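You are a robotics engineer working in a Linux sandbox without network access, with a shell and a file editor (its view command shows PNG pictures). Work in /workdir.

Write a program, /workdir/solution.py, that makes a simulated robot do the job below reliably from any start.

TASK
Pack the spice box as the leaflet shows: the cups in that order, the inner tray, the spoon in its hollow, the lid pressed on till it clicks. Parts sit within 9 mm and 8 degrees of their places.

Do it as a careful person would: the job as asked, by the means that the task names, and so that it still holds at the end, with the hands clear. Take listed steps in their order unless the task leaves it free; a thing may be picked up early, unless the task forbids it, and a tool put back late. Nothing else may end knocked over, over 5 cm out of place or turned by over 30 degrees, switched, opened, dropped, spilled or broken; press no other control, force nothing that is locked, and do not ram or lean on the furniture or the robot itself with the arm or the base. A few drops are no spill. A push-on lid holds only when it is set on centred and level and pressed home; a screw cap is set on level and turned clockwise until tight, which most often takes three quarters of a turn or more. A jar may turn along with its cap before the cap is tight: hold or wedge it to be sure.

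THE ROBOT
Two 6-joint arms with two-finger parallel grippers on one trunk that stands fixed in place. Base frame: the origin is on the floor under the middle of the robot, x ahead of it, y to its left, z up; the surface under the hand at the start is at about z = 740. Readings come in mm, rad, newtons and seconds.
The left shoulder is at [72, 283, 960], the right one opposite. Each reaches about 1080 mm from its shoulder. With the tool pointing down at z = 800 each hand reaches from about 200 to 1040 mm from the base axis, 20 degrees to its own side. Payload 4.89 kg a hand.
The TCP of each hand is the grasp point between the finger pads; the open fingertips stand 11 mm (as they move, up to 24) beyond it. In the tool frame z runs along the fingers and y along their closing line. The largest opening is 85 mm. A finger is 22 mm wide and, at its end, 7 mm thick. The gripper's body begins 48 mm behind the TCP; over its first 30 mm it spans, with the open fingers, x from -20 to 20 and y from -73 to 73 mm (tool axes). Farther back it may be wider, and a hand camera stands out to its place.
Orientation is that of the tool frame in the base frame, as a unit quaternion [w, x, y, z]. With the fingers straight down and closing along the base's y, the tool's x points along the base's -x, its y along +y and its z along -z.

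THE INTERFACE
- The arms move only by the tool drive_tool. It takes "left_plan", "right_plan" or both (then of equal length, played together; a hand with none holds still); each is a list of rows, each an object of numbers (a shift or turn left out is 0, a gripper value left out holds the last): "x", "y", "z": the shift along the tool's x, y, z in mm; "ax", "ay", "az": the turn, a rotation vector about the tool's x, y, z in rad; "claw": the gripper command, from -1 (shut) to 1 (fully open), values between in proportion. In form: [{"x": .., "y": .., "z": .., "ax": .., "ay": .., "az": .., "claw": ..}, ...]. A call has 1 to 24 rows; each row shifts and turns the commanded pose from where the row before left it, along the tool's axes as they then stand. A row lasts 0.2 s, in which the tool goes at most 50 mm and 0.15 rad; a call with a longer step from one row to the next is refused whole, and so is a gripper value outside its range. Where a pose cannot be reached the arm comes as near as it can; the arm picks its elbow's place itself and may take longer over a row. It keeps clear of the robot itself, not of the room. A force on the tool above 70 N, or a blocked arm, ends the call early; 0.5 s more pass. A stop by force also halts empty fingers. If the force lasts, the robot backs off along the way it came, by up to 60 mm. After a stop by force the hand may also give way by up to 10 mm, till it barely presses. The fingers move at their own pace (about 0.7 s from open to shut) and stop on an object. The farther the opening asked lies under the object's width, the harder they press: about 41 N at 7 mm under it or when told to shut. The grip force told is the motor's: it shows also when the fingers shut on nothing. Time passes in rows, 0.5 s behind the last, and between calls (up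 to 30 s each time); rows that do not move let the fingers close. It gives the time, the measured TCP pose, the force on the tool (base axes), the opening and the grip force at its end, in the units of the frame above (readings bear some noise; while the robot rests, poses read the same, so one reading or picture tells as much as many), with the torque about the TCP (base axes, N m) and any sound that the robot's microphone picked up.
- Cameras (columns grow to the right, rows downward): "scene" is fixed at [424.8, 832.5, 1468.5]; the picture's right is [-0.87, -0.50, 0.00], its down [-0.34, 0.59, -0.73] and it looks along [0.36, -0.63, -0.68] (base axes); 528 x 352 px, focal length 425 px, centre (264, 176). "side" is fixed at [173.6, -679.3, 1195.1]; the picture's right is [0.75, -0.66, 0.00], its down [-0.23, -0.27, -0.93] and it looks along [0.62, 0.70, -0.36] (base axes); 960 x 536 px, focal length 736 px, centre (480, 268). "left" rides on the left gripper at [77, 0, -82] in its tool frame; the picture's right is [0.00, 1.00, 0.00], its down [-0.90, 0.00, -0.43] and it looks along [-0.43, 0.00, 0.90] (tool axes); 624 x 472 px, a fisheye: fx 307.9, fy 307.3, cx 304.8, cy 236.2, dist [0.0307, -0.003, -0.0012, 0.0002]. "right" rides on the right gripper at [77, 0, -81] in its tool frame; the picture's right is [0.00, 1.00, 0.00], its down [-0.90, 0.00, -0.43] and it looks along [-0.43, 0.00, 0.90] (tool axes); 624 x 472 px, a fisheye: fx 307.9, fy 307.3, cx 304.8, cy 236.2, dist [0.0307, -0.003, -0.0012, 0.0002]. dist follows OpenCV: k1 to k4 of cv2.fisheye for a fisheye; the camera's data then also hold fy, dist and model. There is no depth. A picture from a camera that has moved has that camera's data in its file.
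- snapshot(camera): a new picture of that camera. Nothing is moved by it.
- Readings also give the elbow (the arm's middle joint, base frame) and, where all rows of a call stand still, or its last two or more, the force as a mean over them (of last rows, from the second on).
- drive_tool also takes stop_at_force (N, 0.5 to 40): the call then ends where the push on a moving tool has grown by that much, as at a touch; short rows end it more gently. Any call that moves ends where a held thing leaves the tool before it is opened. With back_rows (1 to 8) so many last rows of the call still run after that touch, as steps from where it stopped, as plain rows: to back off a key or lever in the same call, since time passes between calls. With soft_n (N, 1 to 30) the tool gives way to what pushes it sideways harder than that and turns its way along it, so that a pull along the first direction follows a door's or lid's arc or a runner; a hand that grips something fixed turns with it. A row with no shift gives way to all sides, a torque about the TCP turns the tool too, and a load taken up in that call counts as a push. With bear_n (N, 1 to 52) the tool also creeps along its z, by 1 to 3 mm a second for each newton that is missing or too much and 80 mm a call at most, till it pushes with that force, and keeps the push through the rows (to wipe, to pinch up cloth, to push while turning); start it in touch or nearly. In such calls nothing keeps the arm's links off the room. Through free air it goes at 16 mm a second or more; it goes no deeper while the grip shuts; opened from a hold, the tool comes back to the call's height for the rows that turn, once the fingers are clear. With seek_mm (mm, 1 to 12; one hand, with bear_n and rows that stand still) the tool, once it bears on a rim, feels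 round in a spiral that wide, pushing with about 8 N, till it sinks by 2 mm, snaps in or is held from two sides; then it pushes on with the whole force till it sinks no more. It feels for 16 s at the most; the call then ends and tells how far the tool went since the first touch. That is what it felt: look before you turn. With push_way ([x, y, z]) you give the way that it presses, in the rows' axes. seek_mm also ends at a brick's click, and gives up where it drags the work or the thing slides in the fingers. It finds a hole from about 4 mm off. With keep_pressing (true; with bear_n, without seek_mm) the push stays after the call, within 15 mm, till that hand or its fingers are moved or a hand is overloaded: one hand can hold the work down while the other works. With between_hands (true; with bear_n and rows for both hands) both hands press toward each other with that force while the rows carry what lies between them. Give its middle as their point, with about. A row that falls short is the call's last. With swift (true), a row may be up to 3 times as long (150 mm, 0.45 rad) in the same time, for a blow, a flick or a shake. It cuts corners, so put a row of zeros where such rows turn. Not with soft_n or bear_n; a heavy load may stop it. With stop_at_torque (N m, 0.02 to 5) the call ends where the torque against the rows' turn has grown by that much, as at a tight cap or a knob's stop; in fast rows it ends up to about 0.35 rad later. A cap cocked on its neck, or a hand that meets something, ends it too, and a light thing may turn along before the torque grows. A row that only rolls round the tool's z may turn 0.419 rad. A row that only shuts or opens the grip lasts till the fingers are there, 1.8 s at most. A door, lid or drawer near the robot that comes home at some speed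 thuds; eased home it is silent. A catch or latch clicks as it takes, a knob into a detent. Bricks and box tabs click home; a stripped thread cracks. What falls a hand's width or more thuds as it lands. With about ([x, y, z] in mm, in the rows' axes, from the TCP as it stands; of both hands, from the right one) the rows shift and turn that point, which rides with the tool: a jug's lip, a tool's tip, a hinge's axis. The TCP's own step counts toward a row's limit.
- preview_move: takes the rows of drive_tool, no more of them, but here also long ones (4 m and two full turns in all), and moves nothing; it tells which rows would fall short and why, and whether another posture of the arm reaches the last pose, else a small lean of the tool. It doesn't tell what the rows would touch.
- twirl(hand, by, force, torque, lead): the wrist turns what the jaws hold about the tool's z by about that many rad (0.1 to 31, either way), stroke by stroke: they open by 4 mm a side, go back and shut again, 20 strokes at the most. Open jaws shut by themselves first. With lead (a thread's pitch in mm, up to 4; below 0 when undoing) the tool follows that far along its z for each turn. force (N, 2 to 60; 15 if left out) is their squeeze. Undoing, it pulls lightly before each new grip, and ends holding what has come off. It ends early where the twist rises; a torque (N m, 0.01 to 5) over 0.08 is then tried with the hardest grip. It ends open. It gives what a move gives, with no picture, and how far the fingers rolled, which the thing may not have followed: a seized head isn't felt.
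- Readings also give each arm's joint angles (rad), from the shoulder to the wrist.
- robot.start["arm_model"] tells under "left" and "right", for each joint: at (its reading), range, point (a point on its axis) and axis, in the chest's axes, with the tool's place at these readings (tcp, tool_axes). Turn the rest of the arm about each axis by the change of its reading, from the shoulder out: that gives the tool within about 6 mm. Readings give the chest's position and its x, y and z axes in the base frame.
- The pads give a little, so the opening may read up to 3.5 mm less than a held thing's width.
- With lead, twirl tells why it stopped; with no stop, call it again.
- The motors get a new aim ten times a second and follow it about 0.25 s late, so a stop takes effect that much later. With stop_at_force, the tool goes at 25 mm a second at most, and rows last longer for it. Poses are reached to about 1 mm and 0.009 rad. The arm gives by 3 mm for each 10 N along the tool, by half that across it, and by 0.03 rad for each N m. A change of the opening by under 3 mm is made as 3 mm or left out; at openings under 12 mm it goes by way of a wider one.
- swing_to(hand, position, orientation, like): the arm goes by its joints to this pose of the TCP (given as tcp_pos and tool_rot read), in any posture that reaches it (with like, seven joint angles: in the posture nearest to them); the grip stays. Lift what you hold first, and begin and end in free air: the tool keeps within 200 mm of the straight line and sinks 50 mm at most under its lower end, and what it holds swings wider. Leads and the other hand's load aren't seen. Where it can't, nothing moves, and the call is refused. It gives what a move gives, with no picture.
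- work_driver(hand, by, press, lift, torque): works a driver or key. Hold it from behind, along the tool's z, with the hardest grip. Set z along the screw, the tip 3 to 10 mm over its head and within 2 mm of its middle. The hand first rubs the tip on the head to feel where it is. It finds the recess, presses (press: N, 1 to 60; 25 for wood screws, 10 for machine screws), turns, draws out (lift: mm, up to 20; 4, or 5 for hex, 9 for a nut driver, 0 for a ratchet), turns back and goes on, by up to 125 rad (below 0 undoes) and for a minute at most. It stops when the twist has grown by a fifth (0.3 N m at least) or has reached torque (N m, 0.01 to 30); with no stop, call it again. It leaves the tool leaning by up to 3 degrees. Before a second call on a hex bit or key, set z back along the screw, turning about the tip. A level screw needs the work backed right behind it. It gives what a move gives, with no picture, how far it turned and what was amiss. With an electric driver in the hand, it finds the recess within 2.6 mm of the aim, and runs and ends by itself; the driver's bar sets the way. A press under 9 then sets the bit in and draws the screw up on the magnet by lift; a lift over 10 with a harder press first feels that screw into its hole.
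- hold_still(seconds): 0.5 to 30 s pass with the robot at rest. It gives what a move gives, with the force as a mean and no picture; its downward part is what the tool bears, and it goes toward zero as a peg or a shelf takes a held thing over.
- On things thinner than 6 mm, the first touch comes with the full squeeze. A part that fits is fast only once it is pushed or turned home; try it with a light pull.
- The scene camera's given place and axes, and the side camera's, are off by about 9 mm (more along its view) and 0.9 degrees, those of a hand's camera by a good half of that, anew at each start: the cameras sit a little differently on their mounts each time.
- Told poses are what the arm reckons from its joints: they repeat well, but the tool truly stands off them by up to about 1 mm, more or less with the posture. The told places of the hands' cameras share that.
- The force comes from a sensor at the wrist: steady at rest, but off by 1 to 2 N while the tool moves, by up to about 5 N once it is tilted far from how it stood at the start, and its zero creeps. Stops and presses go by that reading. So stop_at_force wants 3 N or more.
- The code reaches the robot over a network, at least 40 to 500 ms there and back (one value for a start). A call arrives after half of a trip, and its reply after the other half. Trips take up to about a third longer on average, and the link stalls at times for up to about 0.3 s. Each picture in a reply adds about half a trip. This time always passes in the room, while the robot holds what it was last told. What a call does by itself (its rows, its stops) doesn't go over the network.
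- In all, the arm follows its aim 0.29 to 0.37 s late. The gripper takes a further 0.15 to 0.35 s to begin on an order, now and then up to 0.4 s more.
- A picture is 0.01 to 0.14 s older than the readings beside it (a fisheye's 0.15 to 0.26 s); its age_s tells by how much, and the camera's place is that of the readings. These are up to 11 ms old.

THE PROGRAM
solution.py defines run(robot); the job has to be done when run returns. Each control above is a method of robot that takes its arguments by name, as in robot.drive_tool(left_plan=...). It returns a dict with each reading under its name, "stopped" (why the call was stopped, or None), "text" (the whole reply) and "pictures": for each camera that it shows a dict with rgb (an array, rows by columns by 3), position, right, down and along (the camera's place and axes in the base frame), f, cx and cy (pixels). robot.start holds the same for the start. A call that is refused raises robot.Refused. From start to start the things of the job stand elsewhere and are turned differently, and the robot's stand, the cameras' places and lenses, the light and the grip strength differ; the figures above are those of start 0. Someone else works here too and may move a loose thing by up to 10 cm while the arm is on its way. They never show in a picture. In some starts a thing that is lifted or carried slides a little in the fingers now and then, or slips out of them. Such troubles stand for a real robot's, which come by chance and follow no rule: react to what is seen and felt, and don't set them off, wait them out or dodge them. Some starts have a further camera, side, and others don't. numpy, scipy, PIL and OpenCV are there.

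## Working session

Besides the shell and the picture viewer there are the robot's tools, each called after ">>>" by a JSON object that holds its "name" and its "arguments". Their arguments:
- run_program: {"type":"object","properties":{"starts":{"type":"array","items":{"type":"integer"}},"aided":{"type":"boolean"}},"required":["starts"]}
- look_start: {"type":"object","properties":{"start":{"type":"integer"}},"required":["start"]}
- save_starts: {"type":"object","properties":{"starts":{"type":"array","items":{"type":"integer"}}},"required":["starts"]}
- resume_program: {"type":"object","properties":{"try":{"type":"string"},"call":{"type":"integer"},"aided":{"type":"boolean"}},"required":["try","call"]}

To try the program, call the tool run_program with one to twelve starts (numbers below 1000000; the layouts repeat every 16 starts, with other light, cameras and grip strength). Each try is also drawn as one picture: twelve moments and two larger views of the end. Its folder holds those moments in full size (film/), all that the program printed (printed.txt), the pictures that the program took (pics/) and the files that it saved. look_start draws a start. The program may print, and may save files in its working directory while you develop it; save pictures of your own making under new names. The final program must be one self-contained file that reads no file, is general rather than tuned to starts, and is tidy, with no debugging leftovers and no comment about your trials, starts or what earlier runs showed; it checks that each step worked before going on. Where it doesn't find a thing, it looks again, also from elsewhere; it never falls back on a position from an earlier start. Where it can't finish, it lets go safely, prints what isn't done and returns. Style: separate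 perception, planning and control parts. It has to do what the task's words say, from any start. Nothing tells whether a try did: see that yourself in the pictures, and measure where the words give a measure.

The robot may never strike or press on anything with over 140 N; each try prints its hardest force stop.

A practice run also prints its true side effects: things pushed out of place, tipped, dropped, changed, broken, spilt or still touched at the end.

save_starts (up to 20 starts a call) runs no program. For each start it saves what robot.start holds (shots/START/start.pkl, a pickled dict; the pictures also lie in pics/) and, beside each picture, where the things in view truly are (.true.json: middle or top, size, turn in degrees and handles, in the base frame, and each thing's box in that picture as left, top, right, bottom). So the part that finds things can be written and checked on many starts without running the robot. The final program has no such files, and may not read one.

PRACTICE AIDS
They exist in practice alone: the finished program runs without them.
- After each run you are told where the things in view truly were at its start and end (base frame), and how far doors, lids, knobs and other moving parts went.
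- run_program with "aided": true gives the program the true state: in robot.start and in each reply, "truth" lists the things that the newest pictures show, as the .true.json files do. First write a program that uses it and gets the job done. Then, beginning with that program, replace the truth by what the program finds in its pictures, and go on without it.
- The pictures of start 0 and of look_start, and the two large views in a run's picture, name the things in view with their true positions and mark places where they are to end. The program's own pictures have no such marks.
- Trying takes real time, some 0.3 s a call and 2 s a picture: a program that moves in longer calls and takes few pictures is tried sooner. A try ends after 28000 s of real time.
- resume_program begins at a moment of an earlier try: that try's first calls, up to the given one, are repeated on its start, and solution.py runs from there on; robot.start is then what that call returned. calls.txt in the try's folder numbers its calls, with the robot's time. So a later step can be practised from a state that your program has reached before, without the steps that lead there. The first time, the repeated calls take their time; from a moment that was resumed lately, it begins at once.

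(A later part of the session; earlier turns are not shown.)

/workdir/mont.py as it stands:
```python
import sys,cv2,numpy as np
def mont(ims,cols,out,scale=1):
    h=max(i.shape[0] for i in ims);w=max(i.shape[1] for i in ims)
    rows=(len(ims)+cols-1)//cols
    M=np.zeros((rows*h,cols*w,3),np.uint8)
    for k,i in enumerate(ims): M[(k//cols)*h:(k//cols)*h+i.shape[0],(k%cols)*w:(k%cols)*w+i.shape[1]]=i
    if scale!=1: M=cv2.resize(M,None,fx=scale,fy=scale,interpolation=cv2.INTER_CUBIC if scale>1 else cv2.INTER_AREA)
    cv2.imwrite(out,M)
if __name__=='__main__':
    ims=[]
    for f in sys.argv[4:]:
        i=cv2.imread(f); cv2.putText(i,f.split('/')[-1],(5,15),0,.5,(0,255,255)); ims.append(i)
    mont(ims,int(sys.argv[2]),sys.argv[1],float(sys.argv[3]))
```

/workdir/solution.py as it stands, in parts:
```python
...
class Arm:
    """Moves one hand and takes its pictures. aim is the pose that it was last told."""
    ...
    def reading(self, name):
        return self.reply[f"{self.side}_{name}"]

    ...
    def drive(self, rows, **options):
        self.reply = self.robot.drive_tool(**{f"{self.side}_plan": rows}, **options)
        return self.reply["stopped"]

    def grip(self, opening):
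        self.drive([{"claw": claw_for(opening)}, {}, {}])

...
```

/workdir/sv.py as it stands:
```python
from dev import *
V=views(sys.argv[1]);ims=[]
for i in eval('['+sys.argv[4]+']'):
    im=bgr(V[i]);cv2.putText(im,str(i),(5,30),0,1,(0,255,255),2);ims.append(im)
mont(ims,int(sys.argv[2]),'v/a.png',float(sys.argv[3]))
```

```bash
cd /workdir && cut -c1-210 runs/007_start0/trace.txt
```

```text
  #1 363.8 l 10  [691.6, 351.8, 900.6] F [0.6, -0.4, -0.3] w 40.3 0.1 
  #2 366.4 l 9  [692.2, 351.5, 770.2] F [1.2, -0.3, 0.5] w 40.3 0.1 
  #3 368.5 l 3  [692.1, 351.5, 770.3] F [0.8, -0.5, 0.7] w 15.9 41.2 
  #4 370.0 l 3  [692.2, 351.5, 772.6] F [0.9, -0.3, -1.1] w 15.9 41.1 
[0.03, 0.12, 0.01]
  #5 view 0
  #6 371.8 l 3  [692.3, 351.4, 776.1] F [0.5, -0.3, -1.0] w 15.9 41.3 
[0.04, 0.08, -0.02]
  #7 view 1
  #8 373.6 l 3  [692.3, 351.6, 779.0] F [0.8, 0.2, -0.8] w 15.9 40.9 
[-0.04, 0.12, -0.03]
  #9 view 2
  #10 375.5 l 3  [692.1, 351.6, 782.1] F [1.6, -0.8, -0.9] w 15.9 41.0 
[0.09, 0.21, -0.02]
  #11 view 3
  #12 377.3 l 3  [692.2, 351.5, 796.8] F [0.9, 0.1, -1.5] w 15.9 41.3 
[-0.03, 0.13, -0.02]
  #13 view 4
  #14 379.1 l 3  [692.0, 351.5, 812.0] F [0.7, -0.4, -1.8] w 15.9 40.7 
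[0.04, 0.11, -0.02]
  #15 view 5
  #16 381.0 l 3  [691.7, 351.6, 826.9] F [1.1, -0.3, -1.4] w 15.9 40.8 
[0.04, 0.14, -0.01]
  #17 view 6
  #18 382.8 l 3  [691.9, 351.7, 842.0] F [0.9, -0.2, -1.6] w 15.9 40.5 
[0.0, 0.12, -0.02]
  #19 view 7
  #20 388.9 l 24 {'stop_at_force': 5.0} [692.4, 351.8, 771.9] F [1.5, -0.2, -0.8] w 15.9 41.6 
  #21 390.3 l 6 {'stop_at_force': 5.0} [692.5, 352.0, 770.1] F [1.1, -0.2, -0.3] w 15.9 41.1 {'stopped': "stopped in row 4 (left hand): the force on the tool changed by as much as was asked", 'stopped in row 4 
  #22 392.2 l 3  [692.5, 352.0, 770.1] F [1.2, -0.3, 0.2] w 49.9 0.1 
  #23 394.1 l 5  [692.5, 351.7, 900.2] F [0.7, 0.1, -0.9] w 49.9 0.1 
===== tray Transfer(cost=4.090514365267944, side='left', tilt=0, pick_yaw=-92.5, place_yaw=0.0)
  #24 395.9 l 3  [692.6, 351.7, 900.0] F [1.2, -0.3, -0.9] w 84.7 0.1 
  #25 view 8
hover [692.34 352.04 758.39] 178.5 1.0
  #26 398.2 l 5  [692.2, 351.4, 791.2] F [0.5, 0.0, 0.2] w 56.0 0.1 
  #27 view 9
near [692.4  351.61 758.36] 179.0 0.7916666666666666
  #28 400.9 l 7 {'stop_at_force': 6} [691.9, 351.6, 769.6] F [0.6, -0.4, 0.6] w 38.0 0.0 
  #29 403.0 l 3  [692.3, 350.5, 769.5] F [0.3, -0.3, 0.5] w 15.9 41.3 
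  #30 405.2 l 7  [691.9, 350.9, 899.8] F [0.6, -0.1, -1.1] w 15.9 40.4 
  #31 view 10
lifted (array([-0.01, -0.25,  0.34]), 0.5169252941506025, 0.5000495195056658, 0.6583333333333333) None
  #32 409.6 l 15  [765.1, 115.0, 900.2] F [0.6, 0.0, -1.4] w 15.9 41.0 
  #33 view 11
over (array([-0.24,  0.52,  0.22]), 0.3993216400375046, -359.97247291373253, 0.6) None
  #34 413.6 l 13 {'stop_at_force': 6} [766.5, 115.6, 849.6] F [0.6, 0.2, -0.8] w 15.9 40.5 
  #35 view 12
above (array([-0.03, -0.04,  0.05]), 0.3169885156005506, -360.47384805644515, 0.6583333333333333) (array([773.45, 115.61, 812.12]), 0.6166666666666667)
  #36 415.9 l 3  [766.5, 115.6, 849.6] F [0.7, 0.2, -0.8] w 15.9 40.6 
  #37 417.4 l 3  [766.0, 116.3, 849.3] F [0.8, -0.3, -0.9] w 15.9 40.5 
  #38 420.3 l 13 {'stop_at_force': 5.0} [765.7, 116.4, 825.6] F [0.6, -0.7, 0.7] w 15.9 40.9 {'stopped': "stopped in row 11 (left hand): the force on the tool changed by as much as was asked", 'stopped in row 1
goal [765.2 116.1 813.8] touch 0.6129868693816434 [-0.57  0.31  0.61]
  #39 view 13
down (array([-0.3 ,  0.07,  0.14]), 0.06339456605511376, -358.97304588527896, 0.6583333333333333) None
  #40 422.5 l 3  [765.7, 116.4, 825.6] F [0.4, -0.6, 0.4] w 24.1 0.0 
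  #41 424.4 l 5  [766.0, 116.2, 845.5] F [0.5, -0.8, 0.0] w 24.1 0.0 
  #42 426.1 l 4  [766.3, 116.2, 900.1] F [0.6, -0.3, -0.6] w 24.1 0.0 
  #43 428.3 l 3  [766.3, 116.1, 900.1] F [0.5, -0.3, -0.6] w 85.3 0.2 
  #44 view 14
placed (array([-0.27,  0.43,  0.42]), 0.09398072818477693, 0.5, 0.9333333333333333)
===== spoon Transfer(cost=4.228424926274897, side='left', tilt=0, pick_yaw=-124, place_yaw=-89.5)
  #45 433.5 l 19  [960.2, 500.5, 899.8] F [0.4, -0.3, -0.1] w 85.3 0.0 
  #46 view 15
hover [965.74 509.33 749.  ] -123.0 0.15715566
  #47 435.8 l 5  [959.9, 500.7, 781.8] F [0.5, 0.0, -0.4] w 49.3 0.1 
  #48 view 16
near [965.22 507.48 749.  ] -122.0 0.15775098
  #49 438.3 l 6 {'stop_at_force': 6} [959.9, 499.1, 766.0] F [0.5, -0.5, -0.4] w 31.3 0.1 
  #50 440.3 l 3  [959.9, 499.1, 766.2] F [0.4, -0.4, 0.0] w 9.9 40.7 
  #51 442.6 l 7  [959.8, 498.4, 899.4] F [0.3, -0.7, -0.3] w 9.9 40.9 
  #52 view 17
lifted (array([ 0.38, -0.19, -0.  ]), 0.0, -1.0, 0.1880787) None
  #53 447.1 l 16  [719.3, 105.1, 900.3] F [0.6, 0.0, -0.5] w 9.9 40.8 
  #54 view 18
over (array([ 1.7 , -0.03, -0.01]), 0.0, 1.4105653102742508, 0.14986086) None
  #55 451.5 l 15 {'stop_at_force': 6} [719.4, 103.8, 836.4] F [0.3, -0.1, -0.3] w 9.9 41.0 
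  #56 view 19
above (array([ 0.69, -0.61,  0.  ]), 0.0, -0.13057564405997368, 0.14237976) None
  #57 453.5 l 3  [718.3, 105.5, 836.5] F [0.8, -0.4, -0.1] w 9.9 41.0 
  #58 454.9 l 3  [718.9, 106.4, 836.2] F [0.4, -0.3, -0.1] w 9.9 40.5 
  #59 456.4 l 3  [720.2, 104.6, 836.1] F [0.6, -0.7, -0.2] w 9.9 41.1 
  #60 458.5 l 9 {'stop_at_force': 5.0} [720.4, 104.4, 825.1] F [0.4, 0.0, 0.4] w 9.9 41.1 {'stopped': "stopped in row 7 (left hand): the force on the tool changed by as much as was asked", 'stopped in row 7 (le
goal [718.4  116.12 806.82] touch 1.0740630416960357 [ 1.19 -1.12  1.07]
  #61 view 20
down (array([ 0.69, -0.61,  0.  ]), 0.0, -0.13057564405997368, 0.1473457) None
  #62 460.9 l 3  [720.0, 104.4, 826.1] F [0.0, -0.4, 2.1] w 16.8 0.0 
  #63 462.8 l 5  [719.6, 104.9, 845.7] F [0.3, -0.3, -0.3] w 16.8 0.0 
  #64 464.4 l 4  [719.8, 104.9, 900.2] F [0.3, -0.1, -0.7] w 16.8 0.0 
  #65 466.9 l 3  [719.9, 104.9, 900.1] F [-0.1, -0.2, -0.8] w 84.7 0.1 
  #66 view 21
placed (array([ 2.47, -1.26,  0.  ]), 0.0, -3.5, 0.15558638)
===== lid Transfer(cost=1.61094575005803, side='left', tilt=0, pick_yaw=-30.0, place_yaw=-30.0)
  #67 470.9 l 11  [721.1, -152.6, 900.4] F [0.8, 0.4, -0.3] w 84.7 0.0 
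  #68 view 22
hover [ 721.82 -153.1   754.99] 0.0 1.0
  #69 473.2 l 5  [721.3, -152.8, 809.6] F [0.0, 0.0, 0.2] w 69.9 0.1 
  #70 view 23
near [ 722.09 -153.07  755.02] 0.0 0.8166666666666667
  #71 475.9 l 7 {'stop_at_force': 6} [721.8, -152.8, 786.7] F [0.0, -0.9, 0.1] w 51.9 0.0 
  #72 477.9 l 3  [721.8, -152.8, 786.8] F [0.1, -0.8, -0.4] w 29.6 40.7 
  #73 480.0 l 6  [721.1, -152.7, 900.5] F [0.6, -0.8, -2.1] w 29.6 41.6 
  #74 view 24
lifted (array([-0.24,  0.85, -0.45]), 0.2580815145350413, 0.0, 0.6666666666666666) (array([767.47, 117.87, 812.1 ]), 0.325)
  #75 483.5 l 10  [763.9, 116.8, 899.8] F [0.7, -0.5, -1.6] w 29.6 41.4 
  #76 view 25
over (array([-0.2 ,  0.43, -0.63]), 0.2434858664833375, 0.0, 0.6833333333333333) None
  #77 486.7 l 9 {'stop_at_force': 6} [763.3, 116.2, 868.6] F [0.4, -0.6, -1.9] w 29.6 40.5 
  #78 view 26
above (array([-0.21,  0.43, -0.43]), 0.2287548106391468, 0.0, 0.6916666666666667) None
  #79 488.7 l 3  [764.5, 115.8, 869.1] F [0.4, 0.0, -1.5] w 29.6 40.7 
  #80 491.3 l 12 {'stop_at_force': 5.0} [764.6, 115.7, 848.4] F [0.6, -0.1, 0.6] w 29.6 40.5 {'stopped': "stopped in row 9 (left hand): the force on the tool changed by as much as was asked", 'stopped in row 9 
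goal [765.2 116.1 815.9] touch 1.1430103403655494 [ 0.09 -0.22  1.14]
  #81 view 27
down (array([-0.38,  0.48, -0.46]), 0.24202873270922579, 0.0, 0.6833333333333333) None
  #82 495.7 l 15 {'bear_n': 50} [765.9, 115.4, 841.3] F [-8.3, 3.7, 48.2] w 29.3 40.7 {'heard': 'snap'}
time: 495.7
left_tcp_pos: [765.9, 115.4, 841.3]
left_tool_rot: [0.004, 0.26, 0.966, -0.001]
left_force: [-8.3, 3.7, 48.2]
left_mean force: [-6.47, 2.74, 38.24]
left_torque: [0.04, 0.4, 0.04]
left_gripper_width: 29.3
left_gripper_force: 40.7
left_joint angles: [0.23, 0.801, 0.0, 1.23, 2.039, 1.569, -0.295]
left_elbow: [354.9, 343.0, 1255.9]
right_tcp_pos: [477.9, -539.6, 1042.1]
right_tool_rot: [0.002, -0.001, 1.0, -0.003]
right_force: [-0.1, 0.3, -0.2]
right_mean force: [0.01, 0.23, -0.28]
right_torque: [-0.04, -0.02, 0.0]
right_gripper_width: 85.3
right_gripper_force: 0.0
right_joint angles: [-0.588, -0.155, 0.0, 1.976, 1.824, 1.573, -0.59]
right_elbow: [9.0, -378.0, 1380.0]
left joints allow a turn about the tool's z of: [2.618, -3.316]
chest position: [-1.2, -0.2, 959.9]
chest axes: [[1.0, 0.0, 0.0015], [0.0, 1.0, 0.0001], [-0.0015, -0.0001, 1.0]]
heard: snap
  #83 view 28
pressed (array([ 0.95,  0.51, -6.48]), 0.22473084159782666, 0.0, 0.675) None
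  #84 499.1 l 3  [766.0, 115.4, 841.4] F [0.8, -0.1, -0.3] w 38.3 0.1 
  #85 501.0 l 5  [766.0, 115.4, 840.8] F [1.5, -0.2, 10.5] w 35.7 3.8 
  #86 502.1 l 4  [764.3, 115.9, 893.0] F [0.6, 0.0, -0.1] w 38.3 0.1 {'stopped': 'stopped in row 3 (left hand): the held thing left the tool; the commanded pose is now the measured one', 'stopped in row 3 (left
Traceback (most recent call last):
  File "solution.py", line 1149, in run
    _run(R())
    ~~~~^^^^^
  File "solution.py", line 1116, in run
    packer.pack(name)
    ~~~~~~~~~~~^^^^^^
  File "solution.py", line 1072, in pack
    arm.rise()
    ~~~~~~~~^^
  File "solution.py", line 929, in rise
    self.move_freely([self.reach.drawn_in(self.aim.at_height(TRAVEL_Z), 2)], **options)
    ~~~~~~~~~~~~~~~~^^^^^^^^^^^^^^^^^^^^^^^^^^^^^^^^^^^^^^^^^^^^^^^^^^^^^^^^^^^^^^^^^^^
  File "solution.py", line 925, in move_freely
    raise Mishap(stopped)
<run_path>.Mishap: stopped in row 3 (left hand): the held thing left the tool; the commanded pose is now the measured one
```

```bash
cd /workdir && tail -8 runs/007_start0/calls.txt; python3 sv.py 007_start0 3 0.85 "12,14,16,19,21,23,25,27,28"
```

```text
268 488.7 s drive_tool
269 491.3 s drive_tool
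270 491.5 s snapshot
271 495.7 s drive_tool
272 495.9 s snapshot
273 499.1 s drive_tool
274 501.0 s drive_tool
275 502.1 s drive_tool
```

View /workdir/v/a.png

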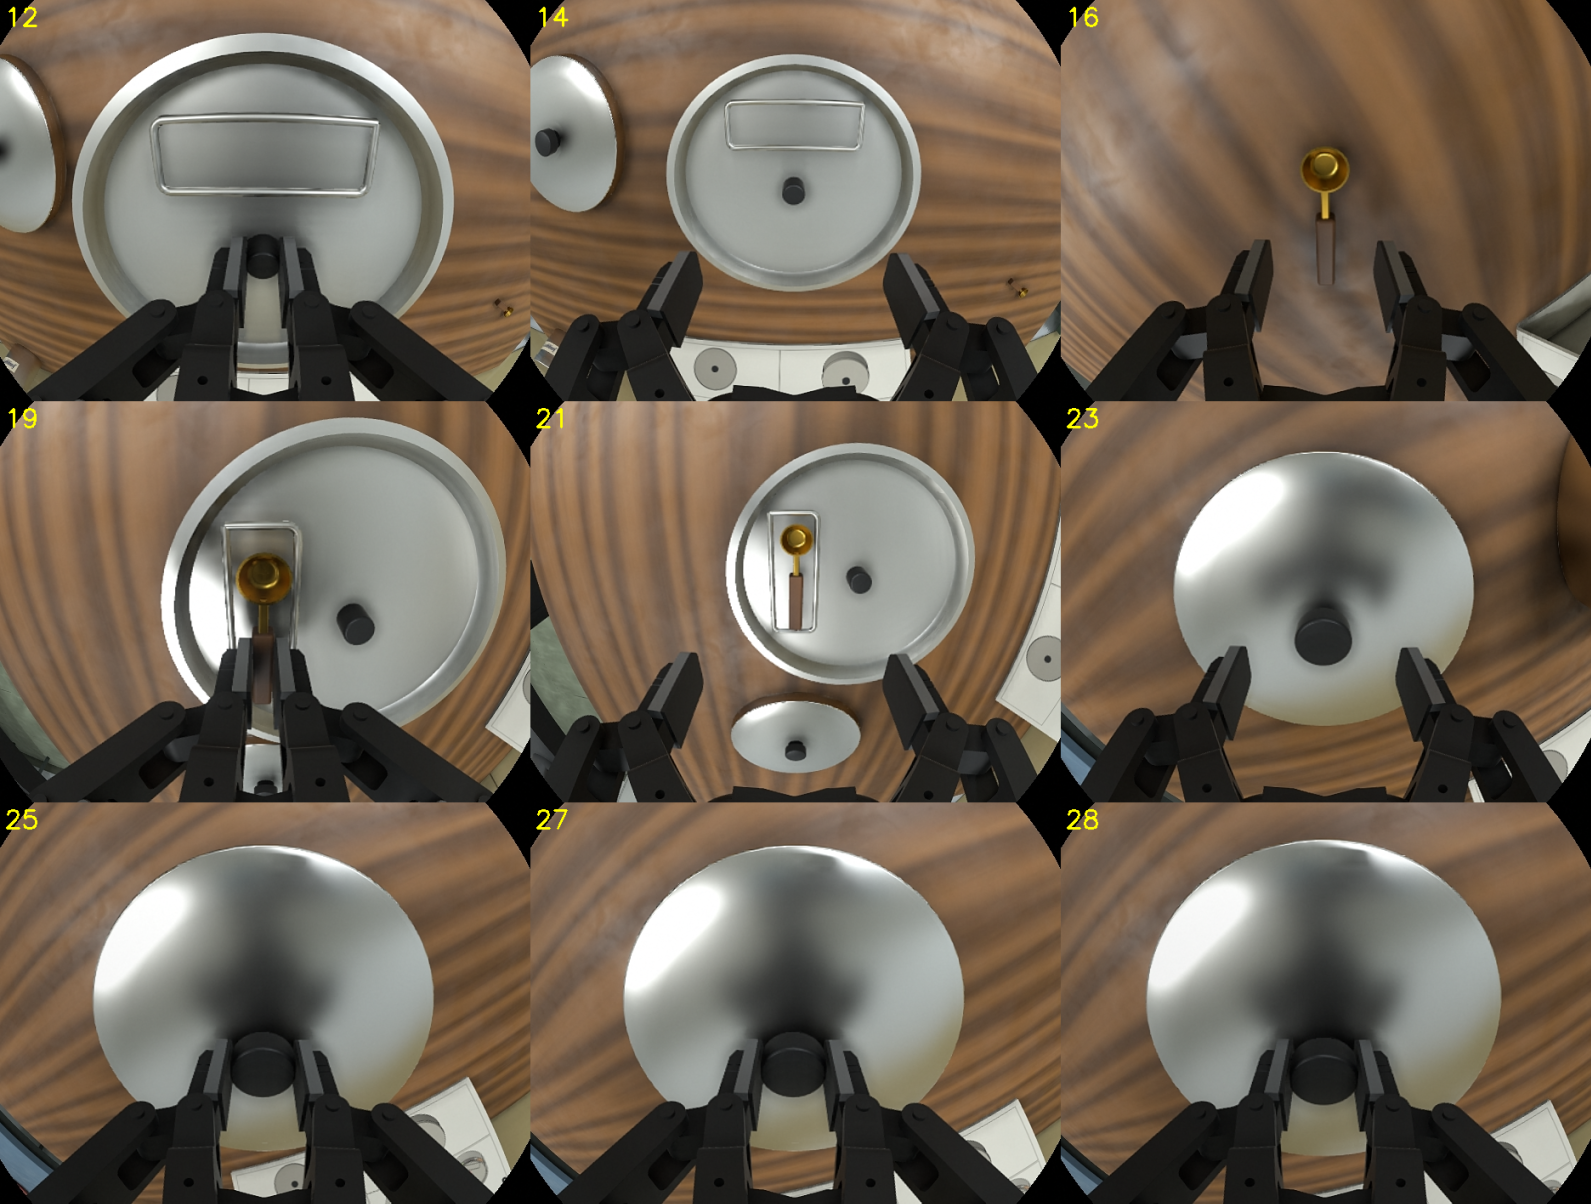

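```bash
cd /workdir && cat src/*.py > solution.py && cat >> solution.py <<'EOF'

def run(robot):
    arm = Arm(robot, 'left')
    print(robot.start['text'][-300:])
    total = 0
    for i in range(14):
        s = arm.drive([{'z': 1.0}, {'z': 1.0}, {}, {}]); total += 2
        if s or arm.reading('force')[2] > 50: break
    print(total, arm.reply['text'][-200:])
    arm.drive([{}, {}])
    arm.drive([{'z': -4.0}, {}, {}])
    arm.drive([{'z': -4.0}, {}, {}])
    arm.drive([{'z': -4.0}, {}, {}])
    arm.drive([{'z': -2.0}, {}, {}])
    arm.drive([{'z': -2.0}, {}, {}])
    arm.grip(45)
    arm.drive([{'z': -20.0}, {}, {}])
EOF
cat rec.py >> solution.py
```

```text
(no output)
```

>>> {"name": "resume_program", "arguments": {"try": "007_start0", "call": 269}}

```text
start 0: the program ran to its end; ended at 531 s after 22 calls; force stops 0; side effects: none; picture: runs/008_start0/film.png
truly, at the start (base frame, mm): round spice box middle [765.0, 116.0, 776.0], turned -79.0 degrees; white salt cup middle [801.0, -374.0, 764.0], turned -177.0 degrees; yellow turmeric cup middle [732.0, 534.0, 764.0], turned 99.0 degrees; red chilli powder cup middle [993.0, -150.0, 764.0], turned 7.0 degrees; green fennel seed cup middle [906.0, -379.0, 764.0], turned -158.0 degrees; black mustard seed cup middle [973.0, 397.0, 764.0], turned -67.0 degrees; orange sambar powder cup middle [835.0, 453.0, 764.0], turned -172.0 degrees; brown cumin cup middle [944.0, 69.0, 764.0], turned -2.0 degrees; inner tray middle [692.0, 351.0, 749.0], turned 179.0 degrees; spice spoon middle [966.0, 508.0, 745.0], turned -122.0 degrees; spice box lid middle [722.0, -153.0, 759.0], turned -18.0 degrees
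truly, at the end (base frame, mm): round spice box middle [765.0, 94.0, 776.0], turned -92.0 degrees; white salt cup middle [765.0, 95.0, 768.0], turned 171.0 degrees; yellow turmeric cup middle [823.0, 82.0, 768.0], turned 87.0 degrees; red chilli powder cup middle [783.0, 40.0, 768.0], turned -35.0 degrees; green fennel seed cup middle [725.0, 52.0, 768.0], turned -171.0 degrees; black mustard seed cup middle [708.0, 108.0, 768.0], turned -80.0 degrees; orange sambar powder cup middle [748.0, 151.0, 768.0], turned 175.0 degrees; brown cumin cup middle [805.0, 138.0, 768.0], turned 16.0 degrees; inner tray middle [766.0, 94.0, 805.0], turned -107.0 degrees; spice spoon middle [835.0, 311.0, 745.0], turned -124.0 degrees; spice box lid middle [722.0, -153.0, 759.0], turned -18.0 degrees; leaflet middle [1149.0, 100.0, 873.0], turned -90.0 degrees
```

```bash
cd /workdir && cut -c1-250 runs/008_start0/trace.txt
```

```text
h: 85.3
right_gripper_force: 0.1
right_joint angles: [-0.588, -0.155, 0.0, 1.976, 1.824, 1.573, -0.59]
right_elbow: [9.0, -378.0, 1380.0]
left joints allow a turn about the tool's z of: [2.269, -3.665]
chest position: [0.1, -0.0, 960.1]
chest axes: [[1.0, 0.0, 0.0], [0.0, 1.0, 0.0], [0.0, 0.0, 1.0]]
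  #1 496.8 l 4  [850.5, 246.9, 843.5] F [0.5, 0.0, 0.2] w 35.1 8.8 
  #2 498.5 l 4  [850.5, 247.1, 841.6] F [0.2, -0.2, 0.3] w 35.1 8.5 
  #3 500.2 l 4  [850.6, 247.0, 839.5] F [0.7, 0.1, 0.4] w 35.1 9.2 
  #4 501.9 l 4  [850.6, 247.0, 837.3] F [0.5, -0.2, 0.0] w 35.1 9.2 
  #5 503.5 l 4  [850.6, 246.9, 835.4] F [1.1, -0.5, -0.1] w 35.1 8.4 
  #6 505.2 l 4  [850.7, 246.7, 833.6] F [1.1, 0.1, 0.0] w 35.1 9.3 
  #7 506.9 l 4  [850.7, 246.9, 831.7] F [0.4, -0.3, 0.0] w 35.1 8.5 
  #8 508.6 l 4  [850.7, 246.9, 829.7] F [1.0, 0.1, 0.0] w 35.1 9.9 
  #9 510.2 l 4  [851.0, 247.0, 827.6] F [0.5, -0.1, -0.1] w 35.1 8.4 
  #10 511.9 l 4  [851.1, 246.9, 825.6] F [0.6, -0.3, -0.4] w 35.1 9.0 
  #11 513.6 l 4  [850.9, 247.0, 823.5] F [0.9, -0.1, 0.1] w 35.1 8.8 
  #12 515.2 l 4  [850.7, 247.0, 821.4] F [1.2, -0.3, 0.3] w 35.1 8.8 
  #13 516.9 l 4  [850.8, 247.0, 819.6] F [0.9, 0.0, 0.3] w 35.1 9.0 
  #14 518.6 l 4  [851.0, 247.0, 817.6] F [1.2, -0.1, 0.0] w 35.1 8.8 
28 9]
right_elbow: [9.0, -378.0, 1380.0]
left joints allow a turn about the tool's z of: [2.269, -3.665]
chest position: [0.1, -0.0, 960.1]
chest axes: [[1.0, 0.0, 0.0], [0.0, 1.0, 0.0], [0.0, 0.0, 1.0]]
  #15 519.9 l 2  [851.0, 247.0, 817.7] F [0.9, 0.0, 0.1] w 35.1 9.4 
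  #16 521.3 l 3  [850.9, 246.9, 821.7] F [0.2, 0.5, -0.1] w 35.1 8.6 
  #17 522.8 l 3  [850.6, 246.9, 825.9] F [0.6, 0.4, -0.7] w 35.1 8.4 
  #18 524.3 l 3  [850.8, 246.9, 829.8] F [0.4, -0.3, -0.5] w 35.1 8.5 
  #19 525.8 l 3  [850.9, 246.9, 831.7] F [0.6, -0.4, -0.7] w 35.1 9.2 
  #20 527.2 l 3  [850.8, 247.0, 833.8] F [0.5, -0.1, -0.3] w 35.1 9.1 
  #21 529.1 l 3  [850.8, 247.0, 833.7] F [0.3, 0.3, -0.1] w 45.2 0.0 
  #22 530.6 l 3  [850.5, 247.0, 853.8] F [-0.1, -0.6, -0.3] w 45.2 0.0 
```

```bash
cd /workdir && python3 mont.py v/a.png 3 1.0 start0/pics/000_scene.png shots/{3,6,8,10,13}/pics/000_scene.png; python3 - <<'EOF'
import json,glob
names={}
for f in glob.glob('/workdir/shots/*/pics/*.true.json'):
    for t in json.load(open(f))['things']:
        names.setdefault(t['name'],set()).add(tuple(t['centre'][:2]))
import numpy as np
for n,v in names.items():
    v=np.array(list(v));print(n,len(v),v.min(0),v.max(0))
EOF
```

```text
round spice box 16 [ 644. -142.] [768. 180.]
white salt cup 16 [ 731. -500.] [1040.  178.]
yellow turmeric cup 16 [657. 125.] [1009.  603.]
red chilli powder cup 16 [ 837. -392.] [993. 297.]
green fennel seed cup 16 [ 733. -450.] [1079.   32.]
black mustard seed cup 16 [826.  31.] [990. 581.]
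orange sambar powder cup 16 [ 835. -144.] [998. 454.]
brown cumin cup 16 [ 664. -401.] [1035.  145.]
inner tray 16 [592. 130.] [761. 461.]
spice spoon 16 [613. -38.] [1062.  579.]
spice box lid 16 [ 604. -398.] [740. -75.]
```

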